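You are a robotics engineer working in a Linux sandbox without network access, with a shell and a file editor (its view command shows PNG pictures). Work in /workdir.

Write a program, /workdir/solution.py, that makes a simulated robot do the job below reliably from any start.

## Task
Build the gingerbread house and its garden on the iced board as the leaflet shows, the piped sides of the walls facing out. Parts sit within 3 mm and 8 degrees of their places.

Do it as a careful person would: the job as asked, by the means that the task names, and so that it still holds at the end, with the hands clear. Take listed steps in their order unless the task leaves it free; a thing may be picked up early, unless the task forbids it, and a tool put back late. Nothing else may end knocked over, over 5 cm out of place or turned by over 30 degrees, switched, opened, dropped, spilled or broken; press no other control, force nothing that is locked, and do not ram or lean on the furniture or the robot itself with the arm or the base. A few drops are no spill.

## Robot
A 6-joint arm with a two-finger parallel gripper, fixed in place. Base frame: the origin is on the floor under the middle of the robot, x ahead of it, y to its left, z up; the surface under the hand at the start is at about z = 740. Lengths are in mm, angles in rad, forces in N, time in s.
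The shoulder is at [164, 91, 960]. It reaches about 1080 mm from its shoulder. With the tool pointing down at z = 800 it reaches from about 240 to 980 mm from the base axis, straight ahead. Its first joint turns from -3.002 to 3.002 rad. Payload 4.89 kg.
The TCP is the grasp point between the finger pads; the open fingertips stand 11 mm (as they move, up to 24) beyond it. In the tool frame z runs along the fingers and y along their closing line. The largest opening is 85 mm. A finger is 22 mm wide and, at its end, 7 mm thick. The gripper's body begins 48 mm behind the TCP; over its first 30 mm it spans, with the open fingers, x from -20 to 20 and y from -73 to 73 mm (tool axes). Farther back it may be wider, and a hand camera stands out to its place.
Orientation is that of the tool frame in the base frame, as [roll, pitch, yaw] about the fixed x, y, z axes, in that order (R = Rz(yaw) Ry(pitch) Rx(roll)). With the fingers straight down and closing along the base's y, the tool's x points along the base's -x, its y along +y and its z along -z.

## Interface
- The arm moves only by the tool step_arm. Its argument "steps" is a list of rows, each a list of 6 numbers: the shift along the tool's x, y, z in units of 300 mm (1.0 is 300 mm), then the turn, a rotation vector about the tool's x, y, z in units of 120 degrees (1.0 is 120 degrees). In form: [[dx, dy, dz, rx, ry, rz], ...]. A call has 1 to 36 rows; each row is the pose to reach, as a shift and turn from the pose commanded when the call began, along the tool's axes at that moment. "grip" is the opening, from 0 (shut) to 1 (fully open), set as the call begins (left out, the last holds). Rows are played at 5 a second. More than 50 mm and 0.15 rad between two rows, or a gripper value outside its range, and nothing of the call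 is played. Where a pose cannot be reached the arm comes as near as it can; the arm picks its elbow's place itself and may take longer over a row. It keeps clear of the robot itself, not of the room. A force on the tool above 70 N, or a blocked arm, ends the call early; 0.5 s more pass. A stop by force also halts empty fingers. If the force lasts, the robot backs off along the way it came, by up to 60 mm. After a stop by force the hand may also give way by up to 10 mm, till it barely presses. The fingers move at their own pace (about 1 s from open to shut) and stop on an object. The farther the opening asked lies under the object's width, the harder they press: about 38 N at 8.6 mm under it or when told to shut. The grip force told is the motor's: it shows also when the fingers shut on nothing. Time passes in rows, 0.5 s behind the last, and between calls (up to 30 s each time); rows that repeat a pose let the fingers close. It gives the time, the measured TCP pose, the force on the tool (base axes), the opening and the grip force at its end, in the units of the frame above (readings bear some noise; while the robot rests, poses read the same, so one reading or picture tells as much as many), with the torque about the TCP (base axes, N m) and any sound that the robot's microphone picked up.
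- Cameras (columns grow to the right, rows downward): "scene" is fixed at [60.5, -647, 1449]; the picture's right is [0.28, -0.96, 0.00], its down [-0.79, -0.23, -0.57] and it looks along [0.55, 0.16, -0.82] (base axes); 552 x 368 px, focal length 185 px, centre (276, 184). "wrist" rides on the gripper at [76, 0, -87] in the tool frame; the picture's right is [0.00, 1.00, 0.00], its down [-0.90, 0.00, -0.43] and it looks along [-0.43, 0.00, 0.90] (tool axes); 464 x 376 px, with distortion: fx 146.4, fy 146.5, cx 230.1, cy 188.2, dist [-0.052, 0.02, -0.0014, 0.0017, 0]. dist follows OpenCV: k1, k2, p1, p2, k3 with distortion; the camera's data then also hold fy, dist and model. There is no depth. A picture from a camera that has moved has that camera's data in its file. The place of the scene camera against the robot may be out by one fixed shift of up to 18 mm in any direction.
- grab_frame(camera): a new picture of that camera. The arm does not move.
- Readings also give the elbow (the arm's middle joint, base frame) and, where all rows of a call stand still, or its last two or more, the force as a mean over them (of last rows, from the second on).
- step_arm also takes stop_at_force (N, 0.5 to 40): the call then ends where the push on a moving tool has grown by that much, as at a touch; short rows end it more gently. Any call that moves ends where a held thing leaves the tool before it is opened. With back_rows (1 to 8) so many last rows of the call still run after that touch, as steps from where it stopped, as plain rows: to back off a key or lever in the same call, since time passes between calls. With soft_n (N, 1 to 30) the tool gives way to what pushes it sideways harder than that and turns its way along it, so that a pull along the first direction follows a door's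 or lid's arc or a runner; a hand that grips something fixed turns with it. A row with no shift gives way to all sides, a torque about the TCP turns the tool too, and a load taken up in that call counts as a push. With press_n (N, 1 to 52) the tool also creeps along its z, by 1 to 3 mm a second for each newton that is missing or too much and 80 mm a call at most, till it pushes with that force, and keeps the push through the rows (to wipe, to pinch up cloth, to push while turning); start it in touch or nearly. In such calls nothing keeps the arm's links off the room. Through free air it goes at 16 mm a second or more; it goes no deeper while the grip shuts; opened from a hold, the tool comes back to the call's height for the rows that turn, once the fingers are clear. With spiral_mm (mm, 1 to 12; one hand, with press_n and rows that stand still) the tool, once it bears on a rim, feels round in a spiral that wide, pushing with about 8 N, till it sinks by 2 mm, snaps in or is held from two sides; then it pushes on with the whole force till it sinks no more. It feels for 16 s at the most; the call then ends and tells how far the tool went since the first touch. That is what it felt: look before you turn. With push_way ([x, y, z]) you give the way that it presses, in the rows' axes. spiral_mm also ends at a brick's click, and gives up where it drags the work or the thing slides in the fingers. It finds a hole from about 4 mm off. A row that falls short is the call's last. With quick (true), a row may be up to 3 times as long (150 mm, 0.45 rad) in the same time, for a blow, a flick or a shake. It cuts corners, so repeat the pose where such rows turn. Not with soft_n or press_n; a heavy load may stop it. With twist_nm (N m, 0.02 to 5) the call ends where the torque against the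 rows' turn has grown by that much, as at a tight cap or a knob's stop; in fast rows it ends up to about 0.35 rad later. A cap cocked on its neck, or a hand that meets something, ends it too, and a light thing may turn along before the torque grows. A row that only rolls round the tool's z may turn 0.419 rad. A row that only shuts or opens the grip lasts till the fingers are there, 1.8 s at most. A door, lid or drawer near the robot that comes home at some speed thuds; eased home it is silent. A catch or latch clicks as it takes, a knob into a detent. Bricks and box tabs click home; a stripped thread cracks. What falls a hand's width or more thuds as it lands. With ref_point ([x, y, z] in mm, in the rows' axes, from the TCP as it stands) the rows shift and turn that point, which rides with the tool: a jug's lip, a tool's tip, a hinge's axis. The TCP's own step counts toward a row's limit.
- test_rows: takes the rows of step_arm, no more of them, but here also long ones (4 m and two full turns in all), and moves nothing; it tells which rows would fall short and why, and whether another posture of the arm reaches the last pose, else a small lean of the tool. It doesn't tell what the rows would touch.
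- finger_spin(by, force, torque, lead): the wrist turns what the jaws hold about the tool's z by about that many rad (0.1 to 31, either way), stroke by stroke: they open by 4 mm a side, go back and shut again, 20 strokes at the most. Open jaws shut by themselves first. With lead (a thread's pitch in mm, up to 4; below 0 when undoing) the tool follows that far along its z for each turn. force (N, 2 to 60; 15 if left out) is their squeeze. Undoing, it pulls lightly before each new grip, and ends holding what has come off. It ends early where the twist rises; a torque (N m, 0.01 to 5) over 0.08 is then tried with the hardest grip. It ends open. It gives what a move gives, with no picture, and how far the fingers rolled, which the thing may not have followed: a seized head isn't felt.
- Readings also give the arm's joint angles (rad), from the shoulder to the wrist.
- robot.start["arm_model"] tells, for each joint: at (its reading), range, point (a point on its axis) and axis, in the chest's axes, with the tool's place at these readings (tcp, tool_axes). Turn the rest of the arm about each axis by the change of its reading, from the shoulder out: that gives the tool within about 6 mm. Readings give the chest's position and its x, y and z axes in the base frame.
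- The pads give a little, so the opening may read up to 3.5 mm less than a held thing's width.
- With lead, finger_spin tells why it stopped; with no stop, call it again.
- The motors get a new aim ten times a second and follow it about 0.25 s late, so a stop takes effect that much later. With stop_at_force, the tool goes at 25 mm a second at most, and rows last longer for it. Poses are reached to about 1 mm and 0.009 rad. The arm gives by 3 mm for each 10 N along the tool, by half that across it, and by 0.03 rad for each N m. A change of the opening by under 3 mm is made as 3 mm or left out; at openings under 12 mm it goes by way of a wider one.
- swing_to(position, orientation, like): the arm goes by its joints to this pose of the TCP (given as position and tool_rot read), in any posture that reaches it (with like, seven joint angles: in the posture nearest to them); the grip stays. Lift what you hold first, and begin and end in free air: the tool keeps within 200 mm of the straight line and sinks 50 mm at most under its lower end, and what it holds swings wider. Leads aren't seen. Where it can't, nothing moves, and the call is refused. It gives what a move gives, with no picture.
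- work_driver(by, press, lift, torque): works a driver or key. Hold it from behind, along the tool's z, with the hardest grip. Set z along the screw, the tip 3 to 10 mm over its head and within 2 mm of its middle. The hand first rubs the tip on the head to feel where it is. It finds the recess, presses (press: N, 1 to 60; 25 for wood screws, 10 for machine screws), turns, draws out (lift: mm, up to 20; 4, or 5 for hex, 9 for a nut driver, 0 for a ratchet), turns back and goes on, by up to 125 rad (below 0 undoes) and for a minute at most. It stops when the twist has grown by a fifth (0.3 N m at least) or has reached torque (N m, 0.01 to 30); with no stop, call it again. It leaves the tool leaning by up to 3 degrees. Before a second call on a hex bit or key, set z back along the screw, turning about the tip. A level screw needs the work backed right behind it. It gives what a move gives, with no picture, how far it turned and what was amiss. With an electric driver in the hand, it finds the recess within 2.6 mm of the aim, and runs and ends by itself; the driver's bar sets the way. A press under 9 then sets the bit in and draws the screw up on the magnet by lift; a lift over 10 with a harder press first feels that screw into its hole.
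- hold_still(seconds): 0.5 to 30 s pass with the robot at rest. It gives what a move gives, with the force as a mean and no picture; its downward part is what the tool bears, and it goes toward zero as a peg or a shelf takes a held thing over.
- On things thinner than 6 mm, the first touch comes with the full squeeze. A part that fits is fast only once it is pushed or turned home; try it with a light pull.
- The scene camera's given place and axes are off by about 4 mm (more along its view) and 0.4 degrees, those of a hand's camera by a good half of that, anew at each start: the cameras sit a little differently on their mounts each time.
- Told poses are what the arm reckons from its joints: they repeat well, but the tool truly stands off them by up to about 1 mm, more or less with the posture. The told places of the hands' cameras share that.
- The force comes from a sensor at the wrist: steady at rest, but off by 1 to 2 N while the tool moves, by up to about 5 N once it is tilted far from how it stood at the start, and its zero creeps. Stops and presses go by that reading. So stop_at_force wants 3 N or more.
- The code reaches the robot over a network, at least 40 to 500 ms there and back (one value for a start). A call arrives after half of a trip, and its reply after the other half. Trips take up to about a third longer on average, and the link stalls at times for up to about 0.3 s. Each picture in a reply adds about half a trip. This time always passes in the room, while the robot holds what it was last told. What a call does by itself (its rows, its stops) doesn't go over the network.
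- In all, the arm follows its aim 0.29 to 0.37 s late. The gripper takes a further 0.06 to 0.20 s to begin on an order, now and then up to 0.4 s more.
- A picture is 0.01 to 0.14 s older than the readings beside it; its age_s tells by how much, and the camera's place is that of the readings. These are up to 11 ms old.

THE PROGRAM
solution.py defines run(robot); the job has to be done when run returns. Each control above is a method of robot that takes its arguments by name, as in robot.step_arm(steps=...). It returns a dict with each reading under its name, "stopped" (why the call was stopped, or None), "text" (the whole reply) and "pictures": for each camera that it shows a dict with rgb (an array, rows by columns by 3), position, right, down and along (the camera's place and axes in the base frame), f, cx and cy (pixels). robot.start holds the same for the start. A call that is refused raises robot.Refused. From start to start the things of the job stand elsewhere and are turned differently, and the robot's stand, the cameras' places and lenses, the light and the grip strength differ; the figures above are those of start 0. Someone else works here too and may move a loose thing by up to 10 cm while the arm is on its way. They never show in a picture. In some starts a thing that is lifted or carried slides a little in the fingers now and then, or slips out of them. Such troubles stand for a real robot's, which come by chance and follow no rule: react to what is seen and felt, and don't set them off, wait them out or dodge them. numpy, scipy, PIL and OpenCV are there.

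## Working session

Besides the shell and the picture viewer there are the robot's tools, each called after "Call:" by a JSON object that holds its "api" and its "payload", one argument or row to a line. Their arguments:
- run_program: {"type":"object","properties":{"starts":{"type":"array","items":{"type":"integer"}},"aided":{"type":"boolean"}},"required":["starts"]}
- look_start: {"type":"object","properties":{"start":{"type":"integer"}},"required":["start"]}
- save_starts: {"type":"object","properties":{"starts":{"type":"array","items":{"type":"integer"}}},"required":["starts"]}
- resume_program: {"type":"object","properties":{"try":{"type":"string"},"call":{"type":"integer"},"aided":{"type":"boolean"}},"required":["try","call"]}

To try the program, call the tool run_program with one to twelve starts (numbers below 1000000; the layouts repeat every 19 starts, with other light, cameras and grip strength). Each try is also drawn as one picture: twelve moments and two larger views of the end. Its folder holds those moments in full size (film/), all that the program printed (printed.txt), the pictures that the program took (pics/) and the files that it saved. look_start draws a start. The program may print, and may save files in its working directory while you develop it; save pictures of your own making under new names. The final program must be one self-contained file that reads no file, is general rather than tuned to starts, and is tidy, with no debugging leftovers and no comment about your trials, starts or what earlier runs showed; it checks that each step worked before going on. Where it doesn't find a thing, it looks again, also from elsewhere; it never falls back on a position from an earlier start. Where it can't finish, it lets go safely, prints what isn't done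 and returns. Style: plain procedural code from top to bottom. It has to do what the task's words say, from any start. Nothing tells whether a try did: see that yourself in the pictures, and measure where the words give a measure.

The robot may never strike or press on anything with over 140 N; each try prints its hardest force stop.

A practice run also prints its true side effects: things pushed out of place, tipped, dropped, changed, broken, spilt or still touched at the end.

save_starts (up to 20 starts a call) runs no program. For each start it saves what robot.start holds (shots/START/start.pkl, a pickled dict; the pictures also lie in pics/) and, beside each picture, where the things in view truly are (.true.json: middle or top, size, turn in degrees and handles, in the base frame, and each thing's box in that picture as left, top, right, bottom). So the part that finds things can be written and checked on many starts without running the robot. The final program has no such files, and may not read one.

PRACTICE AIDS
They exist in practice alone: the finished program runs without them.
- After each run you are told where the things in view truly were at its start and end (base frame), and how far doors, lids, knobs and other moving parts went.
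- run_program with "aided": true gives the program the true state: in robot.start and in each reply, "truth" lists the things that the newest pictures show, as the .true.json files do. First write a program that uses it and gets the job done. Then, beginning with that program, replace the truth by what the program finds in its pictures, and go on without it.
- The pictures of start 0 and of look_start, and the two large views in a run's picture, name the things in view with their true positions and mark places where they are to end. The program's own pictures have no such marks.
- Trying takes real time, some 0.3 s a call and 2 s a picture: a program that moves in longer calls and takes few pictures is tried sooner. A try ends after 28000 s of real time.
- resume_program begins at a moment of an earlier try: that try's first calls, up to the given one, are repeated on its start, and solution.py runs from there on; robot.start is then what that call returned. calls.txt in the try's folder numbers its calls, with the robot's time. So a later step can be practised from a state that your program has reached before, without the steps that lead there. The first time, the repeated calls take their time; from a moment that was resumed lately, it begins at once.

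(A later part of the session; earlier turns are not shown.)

View /workdir/m.png

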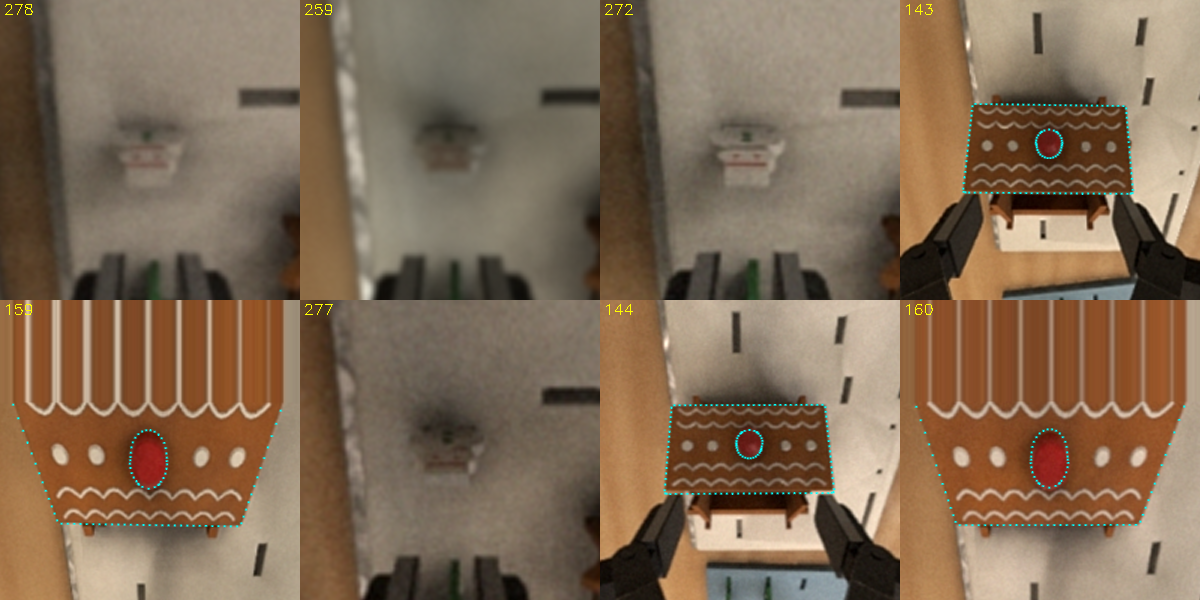

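```bash
cd /workdir && ls dev dev/src && wc dev/src/* && cat mk.sh dev/dbg.py dev/ed.py
```

```text
dev:
cal.py
cam.py
dbg.py
e1.py
e2.py
e3.py
e4.py
e5.py
e6.py
e7.py
e8.py
e9.py
ed.py
lib0.py
mont.py
off.py
src
t_board.py
t_chim.py
tr.py
x1.py
x2.py

dev/src:
a_model.py
b_vision.py
c_arm.py
d_find.py
e_plan.py
f_do.py
g_run.py
  224  1379  9480 dev/src/a_model.py
  227  1452 11898 dev/src/b_vision.py
  227  1338  9925 dev/src/c_arm.py
  248  1589 12051 dev/src/d_find.py
  122   962  6430 dev/src/e_plan.py
  110   583  4848 dev/src/f_do.py
   72   405  3261 dev/src/g_run.py
 1230  7708 57893 total
#!/bin/bash
# usage: mk.sh [extra.py]  -> development build of solution.py
cd /workdir; cat dev/src/[a-z]_*.py $1 dev/dbg.py > solution.py; python -c "import ast;ast.parse(open('solution.py').read())"


# ======== development wrapper
import pickle as _pk, time as _tm, traceback as _tb
_LOG={'calls':[],'fits':[],'notes':[]}
np.set_printoptions(precision=2,suppress=True,linewidth=170)
def _p(T):
    z=T[:3,2];return '(%.1f,%.1f,%.1f yaw %.1f tilt %.1f)'%(*T[:3,3],np.degrees(yaw_of(T)),np.degrees(np.arccos(np.clip(z[2],-1,1))))
class _Rec:
    def __init__(s,r): s.r=r;s.start=r.start;s.Refused=r.Refused;s.n=0
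    def __getattr__(s,k):
        def f(**kw):
            r=getattr(s.r,k)(**kw);s.n+=1
            q={a:b for a,b in r.items() if a!='pictures'}
            if r.get('pictures'):
                q['pictures']={c:{**p,'rgb':cv2.imencode('.png',p['rgb'])[1]} for c,p in r['pictures'].items()}
                for p in r['pictures'].values(): p['n']=s.n
            _LOG['calls'].append((k,kw,q,ARM.get('aim')));_LOG['n']=s.n
            if r.get('stopped') or 'hear' in r['text'] or 'sound' in r['text'].lower() or 'thud' in r['text']: print('  !',s.n,r['stopped'],[l for l in r['text'].split('\n') if 'sound' in l.lower() or 'hear' in l or 'thud' in l])
            return r
        return f
_mv=make_view
def make_view(p):
    v=_mv(p);v['n']=p.get('n',0);return v
_rf=refine
def refine(thing,views,sigma,edges=None,*a,**k):
    p0=thing['pose'];r=_rf(thing,views,sigma,edges,*a,**k);d=difference(p0,thing['pose'])
    print('   fit',thing['name'],[v['n'] for v in views],'share %.2f'%r,'d',np.r_[d[:3],np.degrees(d[3:])].round(1),_p(thing['pose']))
    _LOG['fits'].append(dict(name=thing['name'],views=[v['n'] for v in views],before=p0,pose=thing['pose'],share=r,eye=dict(EYE),world=[(t['name'],t['pose']) for t in WORLD]))
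    return r
_run=run
import builtins as _b
_F=open('log.txt','w')
def print(*a,**k): _b.print(*a,**k,file=_F,flush=True)
def run(robot):
    t0=_tm.time();rec=_Rec(robot)
    _LOG['start']=robot.start
    try: _run(rec)
    except Exception: print(_tb.format_exc())
    _LOG['world']=[(t['name'],t['pose']) for t in WORLD];_LOG['eye']=EYE
    _pk.dump(_LOG,open('log.pkl','wb'))
    _b.print(open('log.txt').read()[-160:].split('\n',1)[-1].strip())
    _b.print('calls',rec.n,'real %.0f'%(_tm.time()-t0),'cpu %.0f'%_tm.process_time())
def sub(f,*pairs):
    f='/workdir/dev/src/'+f;s=open(f).read()
    for a,b in zip(pairs[::2],pairs[1::2]):
        assert s.count(a)==1,(a,s.count(a)); s=s.replace(a,b)
    open(f,'w').write(s)
```

```bash
cd /workdir && cat dev/src/a_model.py dev/src/b_vision.py
```

```text
"""Builds the gingerbread house and its garden from the parts in the two racks.

Lengths are in mm, angles in rad, poses are 4 x 4 matrices in the base frame.
A plate's own frame lies in the middle of its foot, z up, the piped side toward -y.
That of the chimney lies in its middle, that of a lollipop in its ball.
"""
from functools import lru_cache

import cv2
import numpy as np
from scipy.ndimage import gaussian_filter1d
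from scipy.spatial.transform import Rotation

X, Y, Z = np.eye(3)
DEG = np.pi / 180
TABLE = 740.0
RACK_TOP, BOARD_TOP, SLOT_DEPTH = 14.0, 20.0, 10.0
RANDOM = np.random.default_rng(1)
WORLD = []
inv = np.linalg.inv


# ---------------------------------------------------------------- poses

def unit(v):
    return np.asarray(v, float) / np.linalg.norm(v)


def heading(angle):
    return np.array([np.cos(angle), np.sin(angle), 0.0])


def frame(position, axes):
    pose = np.eye(4)
    pose[:3, :3], pose[:3, 3] = axes, position
    return pose


def turned(axis, angle):
    return frame((0, 0, 0), Rotation.from_rotvec(np.asarray(axis) * angle).as_matrix())


def at(x=0.0, y=0.0, z=0.0, yaw=0.0):
    return frame((x, y, z), turned(Z, yaw)[:3, :3])


def raised(pose, height):
    return at(z=height) @ pose


def nudges(steps):
    """Poses from rows of a shift and a rotation vector."""
    steps = np.atleast_2d(steps)
    poses = np.tile(np.eye(4), (len(steps), 1, 1))
    poses[:, :3, 3] = steps[:, :3]
    poses[:, :3, :3] = Rotation.from_rotvec(steps[:, 3:]).as_matrix()
    return poses


def difference(start, end):
    """Shift and rotation vector from one pose to another, in the first one's axes."""
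    step = inv(start) @ end
    return np.r_[step[:3, 3], Rotation.from_matrix(step[:3, :3]).as_rotvec()]


def carry(pose, points):
    return np.asarray(points, float) @ pose[:3, :3].T + pose[:3, 3]


def pointing(position, z, x):
    z = unit(z)
    x = unit(x - z * (x @ z))
    return frame(position, np.column_stack([x, np.cross(z, x), z]))


# ---------------------------------------------------------------- shapes

BROWN, RED, PINK, GREEN, BLUE, GREY, WHITE, DARK = range(8)


def solid(vertices, faces, colour, core, spacing=4.0):
    """A closed mesh, with sample points along its outer edges."""
    vertices = np.asarray(vertices, float)
    normals = np.array([unit(np.cross(vertices[f], vertices[np.roll(f, -1)]).sum(0)) for f in faces])
    owner = {(a, b): k for k, f in enumerate(faces) for a, b in zip(f, np.roll(f, -1))}
    edges = []
    for (a, b), k in owner.items():
        side, n1, n2 = vertices[b] - vertices[a], normals[k], normals[owner[b, a]]
        if a < b and np.cross(n1, n2) @ side > -1e-6:
            count = int(np.ceil(np.linalg.norm(side) / spacing))
            edges += [np.r_[vertices[a] + side * (i + 0.5) / count, side / count, n1, n2, colour, core]
                      for i in range(count)]
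    return {'vertices': vertices, 'faces': faces, 'normals': normals, 'edges': np.array(edges), 'colour': colour}


def distance_map(outline):
    """A function that gives the distance of 2D points from a polygon, negative inside."""
    corner = np.min(outline, 0) - 30
    size = np.ceil((np.max(outline, 0) + 30 - corner) * 4).astype(int)
    mask = cv2.fillPoly(np.zeros(size[::-1], np.uint8), [np.round((outline - corner) * 4).astype(np.int32)], 1)
    distances = (cv2.distanceTransform(1 - mask, cv2.DIST_L2, 5) - cv2.distanceTransform(mask, cv2.DIST_L2, 5)) / 4

    def distance(points):
        u, v = np.clip((points - corner) * 4 + 0.5, 0, size - 1).astype(int).T
        return distances[v, u]

    return distance


def prism(half, thickness, colour, core=2.0, spacing=4.0):
    """A slab from the right half of its outline, given as x, z from the foot upward."""
    outline = list(half) + [(-x, z) for x, z in half[::-1] if x > 0]
    n = len(outline)
    vertices = [(x, y, z) for y in (-thickness / 2, thickness / 2) for x, z in outline]
    faces = [list(range(n)), list(range(2 * n - 1, n - 1, -1))]
    faces += [[i, i + n, (i + 1) % n + n, (i + 1) % n] for i in range(n)]
    across = distance_map(outline)

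    def distance(points):
        beyond = np.array([across(points[:, ::2]), abs(points[:, 1]) - thickness / 2])
        return np.hypot(*np.maximum(beyond, 0)) + np.minimum(beyond.max(0), 0)

    return {**solid(vertices, faces, colour, core, spacing), 'distance': distance}


def block(width, depth, low, high, colour, core, spacing=4.0):
    return prism([(width / 2, low), (width / 2, high)], depth, colour, core, spacing)


def lathe(profile, colour, core, n=14):
    vertices = [heading(2 * np.pi * i / n) * r + Z * z for r, z in profile for i in range(n)]
    faces = [list(range(n - 1, -1, -1)), list(range(len(vertices) - n, len(vertices)))]
    faces += [[k + i, k + (i + 1) % n, k + (i + 1) % n + n, k + i + n]
              for k in range(0, len(vertices) - n, n) for i in range(n)]
    across = distance_map(profile + [(-r, z) for r, z in profile[::-1]])
    return {**solid(vertices, faces, colour, core),
            'distance': lambda points: across(np.c_[np.hypot(points[:, 0], points[:, 1]), points[:, 2]])}


def slot(x, y, width, depth):
    corners = [(x + a * width / 2, y + b * depth / 2, BOARD_TOP) for a, b in ((-1, -1), (1, -1), (1, 1), (-1, 1))]
    return solid(corners, [[0, 1, 2, 3], [3, 2, 1, 0]], DARK, 2.0, 8.0)


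def arc(radius, z, first, last, n):
    return [(radius * np.cos(a), z + radius * np.sin(a)) for a in np.linspace(first, last, n) * DEG]


GABLE = [(34.5, 0), (34.5, 28.5), (41.5, 28.5), (41.5, 0), (52, 0), (52, 32.5), (65.5, 48), (59.5, 53), (55, 47.3),
         (3.6, 90), (3.6, 79.5)]
PLATES = {
    'wall': ([(56, 0), (56, 66), (43.5, 66), (43.5, 38), (36.5, 38), (36.5, 66)], BROWN),
    'window gable': (GABLE, BROWN),
    'doorway gable': (arc(12, 27, 75, 0, 4) + [(12, 0)] + GABLE, BROWN),
    'door': ([(12, 0)] + arc(12, 38, 0, 78, 5), BROWN),
    'ridge': ([(36.5, 0), (36.5, 7), (43.5, 7), (43.5, 0), (58, 0), (58, 37), (10.5, 37), (10.5, 32)], BROWN),
    'forked tree': ([(15, 0), (15, 10), (30, 10), (21, 32), (23.5, 32), (15, 52), (17.5, 52), (9, 70), (3.5, 70),
                     (3.5, 40)], GREEN),
    'pointed tree': ([(3.5, 30), (3.5, 0), (30, 0), (21, 22), (23.5, 22), (15, 42), (17.5, 42), (0, 80)], GREEN),
    'man': ([(12, 0), (12, 10), (14.5, 15), (9, 32), (9, 38.5), (19, 40), (21, 44.5), (16, 50.5)]
            + arc(10, 57.5, -40, 78, 6), BROWN),
    'snowman': ([(10, 0)] + arc(14.5, 25, -46, 68, 7) + arc(10, 48, -50, 45, 5) + [(7, 63)], WHITE),
    'fence': ([(40, 0), (40, 31), (34, 38), (28, 31), (28, 25), (23, 25), (23, 31), (17, 38), (11, 31), (11, 25),
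               (6, 25), (6, 31), (0, 38)], BROWN),
}
BOARD_SLOTS = [(-38, 50, 7, 113), (38, 50, 7, 113), (-110, 60, 31, 7), (110, 60, 31, 7), (19, -14, 7, 25),
               (-75, -45, 25, 7), (62, -45, 25, 7), (112, -30, 21, 7), (-95, -100, 81, 7), (95, -100, 81, 7),
               (-26, -100, 5, 5), (26, -100, 5, 5)]
SHAPES = {name: [prism(half, 6, colour)] for name, (half, colour) in PLATES.items()}
SHAPES.update({
    'roof': [block(116, 66, 0, 6, BROWN, 6), lathe([(9, 6), (9, 15), (7.5, 19), (5, 21)], RED, 5)],
    'chimney': [prism([(3.5, -7.5), (3.5, -14.5), (5.5, -17.5), (10, -17.5), (10, 13.5)], 18, BROWN, 3, 3.0),
                block(22, 20, 13.5, 17.5, WHITE, 2, 3.0)],
    'lollipop': [lathe(arc(9, 0, -78, 78, 8), PINK, 5), lathe([(2, -41), (2, -9)], WHITE, 2, 8)],
    'board': [block(300, 240, 0, BOARD_TOP, WHITE, 40, 20.0), block(320, 260, 0, 4, WHITE, 40, 400.0)],
    'grey rack': [block(260, 300, 0, RACK_TOP, GREY, 15, 12.0)],
    'blue rack': [block(260, 300, 0, RACK_TOP, BLUE, 15, 12.0)],
})
SLOT_EDGES = np.vstack([slot(*place)['edges'] for place in BOARD_SLOTS])

# Where each plate stands in its rack.
SHARED_SLOTS = {'wall': (55, 55), 'fence': (65, 0), 'man': (-35, 0), 'pointed tree': (-85, 55), 'forked tree': (-85, 115)}
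RACK_SLOTS = {
    'grey rack': {**SHARED_SLOTS, 'window gable': (50, 115), 'ridge': (55, -50), 'snowman': (-100, 0)},
    'blue rack': {**{name: (-x, y) for name, (x, y) in SHARED_SLOTS.items()}, 'doorway gable': (-50, 115), 'door': (100, 0)},
}
HOLES = {'grey rack': [(-85, -110, RACK_TOP - SLOT_DEPTH)], 'blue rack': [(85, -110, RACK_TOP - SLOT_DEPTH)],
         'board': [(x, -100, BOARD_TOP - SLOT_DEPTH) for x in (-26, 26)]}


def new_thing(name, pose, base=None):
    """Enters a thing into the world. With a base, it moves along with that rack or board."""
    thing = {'name': name, 'pose': pose, 'base': base, 'solids': SHAPES[name],
             'edges': np.vstack([s['edges'] for s in SHAPES[name]])}
    WORLD.append(thing)
    return thing


def forget(thing):
    WORLD[:] = [other for other in WORLD if other is not thing and other['base'] is not thing]


def riders(base):
    return [thing for thing in WORLD if thing['base'] is base]


def put(thing, pose):
    step = pose @ inv(thing['pose'])
    for rider in riders(thing):
        rider['pose'] = step @ rider['pose']
    thing['pose'] = pose


def edges_with_riders(base):
    """Edge samples of a rack or the board and of all that stands in it, in its own frame."""
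    rows = [base['edges']]
    for rider in riders(base):
        pose, edges = inv(base['pose']) @ rider['pose'], rider['edges'].copy()
        edges[:, :12] = (edges[:, :12].reshape(-1, 3) @ pose[:3, :3].T).reshape(-1, 12)
        edges[:, :3] += pose[:3, 3]
        rows.append(edges)
    return np.vstack(rows)


# ---------------------------------------------------------------- pictures

EYE = {'mount': np.eye(4), 'white': np.array([1.0, 0.9, 0.8])}


def ramp(value, zero, one):
    return np.clip((value - zero) / (one - zero), 0, 1)


def colour_maps(rgb):
    """How much each pixel looks like each of the colours."""
    r, g, b = np.log(np.maximum(cv2.GaussianBlur(rgb, (0, 0), 0.6), 0) / EYE['white'] + 4).transpose(2, 0, 1)
    warm, yellow, light = r - g, g - b, np.minimum(np.minimum(r, g), b) / 0.4
    return np.array([
        ramp(warm, 0.28, 0.38) * ramp(warm, 1.2, 0.9) * ramp(yellow, 0.1, 0.3),
        ramp(warm, 0.8, 1.2) * ramp(yellow, -0.3, -0.1),
        ramp(warm, 0.5, 1.0) * ramp(yellow, 0.0, -0.25),
        ramp(warm, -0.1, -0.3) * ramp(yellow, 0.12, 0.3),
        ramp(warm, -0.05, -0.17) * ramp(yellow, 0.0, -0.1),
        ramp(abs(warm), 0.2, 0.08) * ramp(abs(yellow), 0.3, 0.14),
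        light, -light], np.float32)


def make_view(picture):
    """A picture freed of distortion, with its camera and a mask of what the fingers leave open."""
    rgb = picture['rgb'].astype(np.float32)
    lens = np.array([[picture['f'], 0, picture['cx']], [0, picture.get('fy', picture['f']), picture['cy']], [0, 0, 1]])
    hidden = np.ones(rgb.shape[:2], np.uint8)
    hidden[3:-3, 3:-3] = 0
    on_hand = 'dist' in picture
    if on_hand:
        grid = cv2.initUndistortRectifyMap(lens, np.array(picture['dist'], float), None, lens, rgb.shape[1::-1], cv2.CV_32FC1)
        rgb = cv2.remap(rgb, *grid, cv2.INTER_CUBIC, borderMode=cv2.BORDER_REPLICATE)
        hidden = cv2.remap(hidden, *grid, cv2.INTER_NEAREST, borderValue=1) | hidden
        black = (cv2.blur(rgb, (3, 3)).max(2) < 50).astype(np.uint8)
        black[:int(picture['cy']) + 8] = 0
        hidden |= cv2.dilate(black, np.ones((7, 7), np.uint8))
        hidden[int(picture['cy']) + 90:] = 1
    axes = np.column_stack([picture['right'], picture['down'], picture['along']])
    return {'rgb': rgb, 'maps': colour_maps(rgb), 'open': hidden == 0, 'lens': lens, 'on_hand': on_hand,
            'told': frame(picture['position'], Rotation.from_matrix(axes).as_matrix())}


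def camera(view):
    return view['told'] @ EYE['mount'] if view['on_hand'] else view['told']


def pixels(view, points):
    """Pixel places of points that are given in the camera's frame."""
    lens = view['lens']
    return points[..., :2] / np.maximum(points[..., 2:], 1.0) * lens.diagonal()[:2] + lens[:2, 2]


def project(view, points):
    return pixels(view, carry(inv(camera(view)), points))


def at_height(view, pixel, z):
    """The point at height z that a pixel shows."""
    eye = camera(view)
    ray = eye[:3, :3] @ inv(view['lens']) @ np.r_[pixel, 1]
    return eye[:3, 3] + ray * (z - eye[2, 3]) / min(ray[2], -1e-3)


def index(view, places):
    height, width = view['open'].shape
    return (np.clip(places[..., 1] + 0.5, 0, height - 1).astype(int), np.clip(places[..., 0] + 0.5, 0, width - 1).astype(int))


def in_front(corners):
    """The part of a polygon that lies in front of the camera."""
    if corners[:, 2].min() > 10:
        return corners
    kept = []
    for a, b in zip(corners, np.roll(corners, -1, 0)):
        if a[2] > 10:
            kept.append(a)
        if (a[2] > 10) != (b[2] > 10):
            kept.append(a + (b - a) * (10 - a[2]) / (b[2] - a[2]))
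    return np.array(kept).reshape(-1, 3)


def render(view, things):
    """The depth and the colour (-1 for none) that these things give each pixel."""
    height, width = view['open'].shape
    nearness, colour = np.full((height, width), 1e-4), np.full((height, width), -1)
    for thing in things:
        pose = inv(camera(view)) @ thing['pose']
        for body in thing['solids']:
            vertices, normals = carry(pose, body['vertices']), body['normals'] @ pose[:3, :3].T
            for face, normal in zip(body['faces'], normals):
                offset = normal @ vertices[face[0]]
                corners = in_front(vertices[face]) if offset < -1e-3 else []
                if len(corners) < 3:
                    continue
                places = pixels(view, corners)
                u0, v0 = np.maximum(places.min(0), 0).astype(int)
                u1, v1 = np.minimum(places.max(0) + 2, (width, height)).astype(int)
                if u1 <= u0 or v1 <= v0:
                    continue
                mask = np.zeros((v1 - v0, u1 - u0), np.uint8)
                cv2.fillPoly(mask, [np.round((places - (u0, v0)) * 16).astype(np.int32)], 1, shift=4)
                a, b, c = normal @ inv(view['lens']) / offset
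                near = np.clip(a * np.arange(u0, u1) + b * np.arange(v0, v1)[:, None] + c,
                               1 / corners[:, 2].max(), 1 / corners[:, 2].min())
                wins = (mask > 0) & (near > nearness[v0:v1, u0:u1])
                nearness[v0:v1, u0:u1][wins] = near[wins]
                colour[v0:v1, u0:u1][wins] = body['colour']
    return 1 / nearness, colour


def outline(edges, view, poses):
    """For each pose: the edge samples' pixels, outward normals, lengths (0 off the silhouette) and depths."""
    poses = (inv(camera(view)) @ poses).astype(np.float32)
    edges = edges.astype(np.float32)
    axes, origin = poses[:, :3, :3].transpose(0, 2, 1), poses[:, None, :3, 3]
    points = edges[:, :3] @ axes + origin
    eye = -(axes @ origin.transpose(0, 2, 1))[..., 0]
    facing = [eye @ n.T > (n * edges[:, :3]).sum(1) for n in (edges[:, 6:9], edges[:, 9:12])]
    sign = (facing[0].astype(np.float32) - facing[1]) * (points[..., 2] > 15)
    places = pixels(view, points)
    along = pixels(view, points + edges[:, 3:6] @ axes) - places
    length = np.hypot(along[..., 0], along[..., 1]) + 1e-6
    normals = along[..., ::-1] * (-1, 1) * (sign / length)[..., None]
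    return places, normals, length * abs(sign), np.maximum(points[..., 2], 15)


def likeness(edges, views, poses, probe):
    """For each pose, how well the silhouette parts the thing's colour from other colours (-1 to 1)."""
    colours, scores = edges[:, 12].astype(int), []
    for batch in np.array_split(poses, len(poses) * len(edges) // 200000 + 1):
        gain, total = 0.0, 15.0
        for view in views:
            places, normals, length, depth = outline(edges, view, batch)
            scale = view['lens'][0, 0] / depth
            inner = index(view, places - normals * np.maximum(scale * np.minimum(probe, edges[:, 13]), 1.0)[..., None])
            outer = index(view, places + normals * np.maximum(scale * probe, 2.0)[..., None])
            step = np.clip(view['maps'][(colours, *inner)] - view['maps'][(colours, *outer)], -1, 1)
            seen = view['open'][inner] & view['open'][outer]
            gain = gain + (step * length * seen).sum(1)
            total = total + (length * np.where(seen, 1, 0.3)).sum(1)
        scores.append(gain / total)
    return np.concatenate(scores)


def search(edges, views, poses, spread, probe, keep=30):
    """Climbs from the best of many poses to the one that fits the views best. Gives it and its likeness."""
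    few = edges[RANDOM.permutation(len(edges))[:max(150, 6000000 // len(poses))]]
    poses = poses[np.argsort(-likeness(few, views, poses, probe))[:keep]]
    for shrink in 0.7 ** np.arange(8):
        steps = RANDOM.normal(size=(len(poses), 30, 6)) * spread * shrink
        steps[:, 0] = 0
        tried = poses[:, None] @ nudges(steps.reshape(-1, 6)).reshape(len(poses), -1, 4, 4)
        scores = likeness(edges, views, tried.reshape(-1, 4, 4), max(probe * shrink, 2.0)).reshape(len(poses), -1)
        order = np.argsort(-scores.max(1))[:max(4, int(len(poses) * 0.7))]
        poses = tried[order, scores.argmax(1)[order]]
    return poses[0], scores.max()


def match_edges(thing, edges, view, reach):
    """Finds, across each visible piece of the silhouette, the edge in the picture."""
    places, normals, length, depth = (a[0] for a in outline(edges, view, thing['pose'][None]))
    distance, behind = render(view, WORLD)
    colours = edges[:, 12].astype(int)
    inner, outer = index(view, places - normals), index(view, places + 2 * normals)
    slack = np.where(colours == DARK, 6, 4)
    seen = ((length > 0.7) & view['open'][inner] & view['open'][outer] & (behind[outer] != colours)
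            & (distance[outer] > depth - slack) & (distance[inner] > depth - 12)
            & ((behind[inner] == colours) | (colours == DARK)))
    if not seen.any():
        return np.zeros((0, 3)), np.zeros((0, 2)), np.zeros((0, 2)), np.zeros(0), 0.0
    places, normals, length, colours = places[seen], normals[seen], length[seen], colours[seen]
    offsets = np.arange(-reach - 2, reach + 2.1, 0.25)
    sideways = normals[:, ::-1] * (1, -1) * np.minimum(length, 8)[:, None]
    grid = places[:, None] + normals[:, None] * offsets[:, None]
    profile = np.mean([cv2.remap(view['rgb'], (grid + sideways[:, None] * k).astype(np.float32), None, cv2.INTER_LINEAR)
                       for k in (-0.3, -0.1, 0.1, 0.3)], 0)
    slope = 4 * np.linalg.norm(gaussian_filter1d(profile, 2.5, axis=1, order=1), axis=2)
    kind = view['maps'][(colours[:, None], *index(view, grid))]
    contrast = np.clip(kind[:, 1:-15] - kind[:, 15:-1], 0, 1)
    before, middle, after = slope[:, 7:-9], slope[:, 8:-8], slope[:, 9:-7]
    merit = (middle > before) * (middle >= after) * contrast * np.sqrt(middle) / (1 + (offsets[8:-8] / reach) ** 2)
    best = np.arange(len(places)), merit.argmax(1)
    found = (merit[best] > 0) & (contrast[best] > 0.3) & (middle[best] > 4)
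    bend = np.minimum(before[best] - 2 * middle[best] + after[best], -1e-6)
    offset = offsets[8:-8][best[1]] + 0.125 * (before[best] - after[best]) / bend
    weight = np.minimum(length, 8) * ramp(contrast[best], 0, 0.7) * ramp(middle[best], 0, 10)
    return (edges[seen, :3][found], (places + normals * offset[:, None])[found], normals[found], weight[found],
            np.minimum(length, 8).sum())


def refine(thing, views, sigma, edges=None, reaches=(3, 2, 1.5), calibrate=False):
    """Fits a thing's pose to the edges in the views; sigma says how far it may be from the present one.

    With calibrate, the hand camera's mount is fitted along. Gives the share of the outline that was found.
    """
    edges = thing['edges'] if edges is None else edges
    first, share = thing['pose'], 0.0
    stiffness = 1 / np.r_[sigma, np.array([4, 4, 4, 0.01, 0.01, 0.01]) * (1 if calibrate else 1e-4), 0.15] ** 2
    mount, swell = EYE['mount'], 0.0
    for reach in reaches:
        matches = [match_edges(thing, edges, view, reach) for view in views]
        for _ in range(4):
            system = np.diag(stiffness)
            pull = -stiffness * np.r_[difference(first, thing['pose']), difference(mount, EYE['mount']), swell]
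            found = 0.0
            for view, (points, targets, normals, weight, _) in zip(views, matches):
                pose = inv(camera(view)) @ thing['pose']
                seen = carry(pose, points)
                miss = ((pixels(view, seen) - targets) * normals).sum(1) + swell
                way = normals * view['lens'].diagonal()[:2] / seen[:, 2:]
                way = np.c_[way, -(way * seen[:, :2]).sum(1) / seen[:, 2]]
                own = way @ pose[:3, :3]
                slopes = np.c_[own, np.cross(points, own), -way, -np.cross(seen, way), np.ones(len(miss))]
                trust = weight / (1 + (miss / (0.25 * reach)) ** 2)
                system += slopes.T @ (slopes * trust[:, None])
                pull -= slopes.T @ (trust * miss)
                found += (weight * (abs(miss) < 0.8)).sum()
            step = np.linalg.solve(system, pull)
            put(thing, thing['pose'] @ nudges(step[:6])[0])
            swell += step[12]
            if calibrate:
                EYE['mount'] = EYE['mount'] @ nudges(step[6:12])[0]
        share = found / (sum(match[4] for match in matches) + 20)
    return share
```

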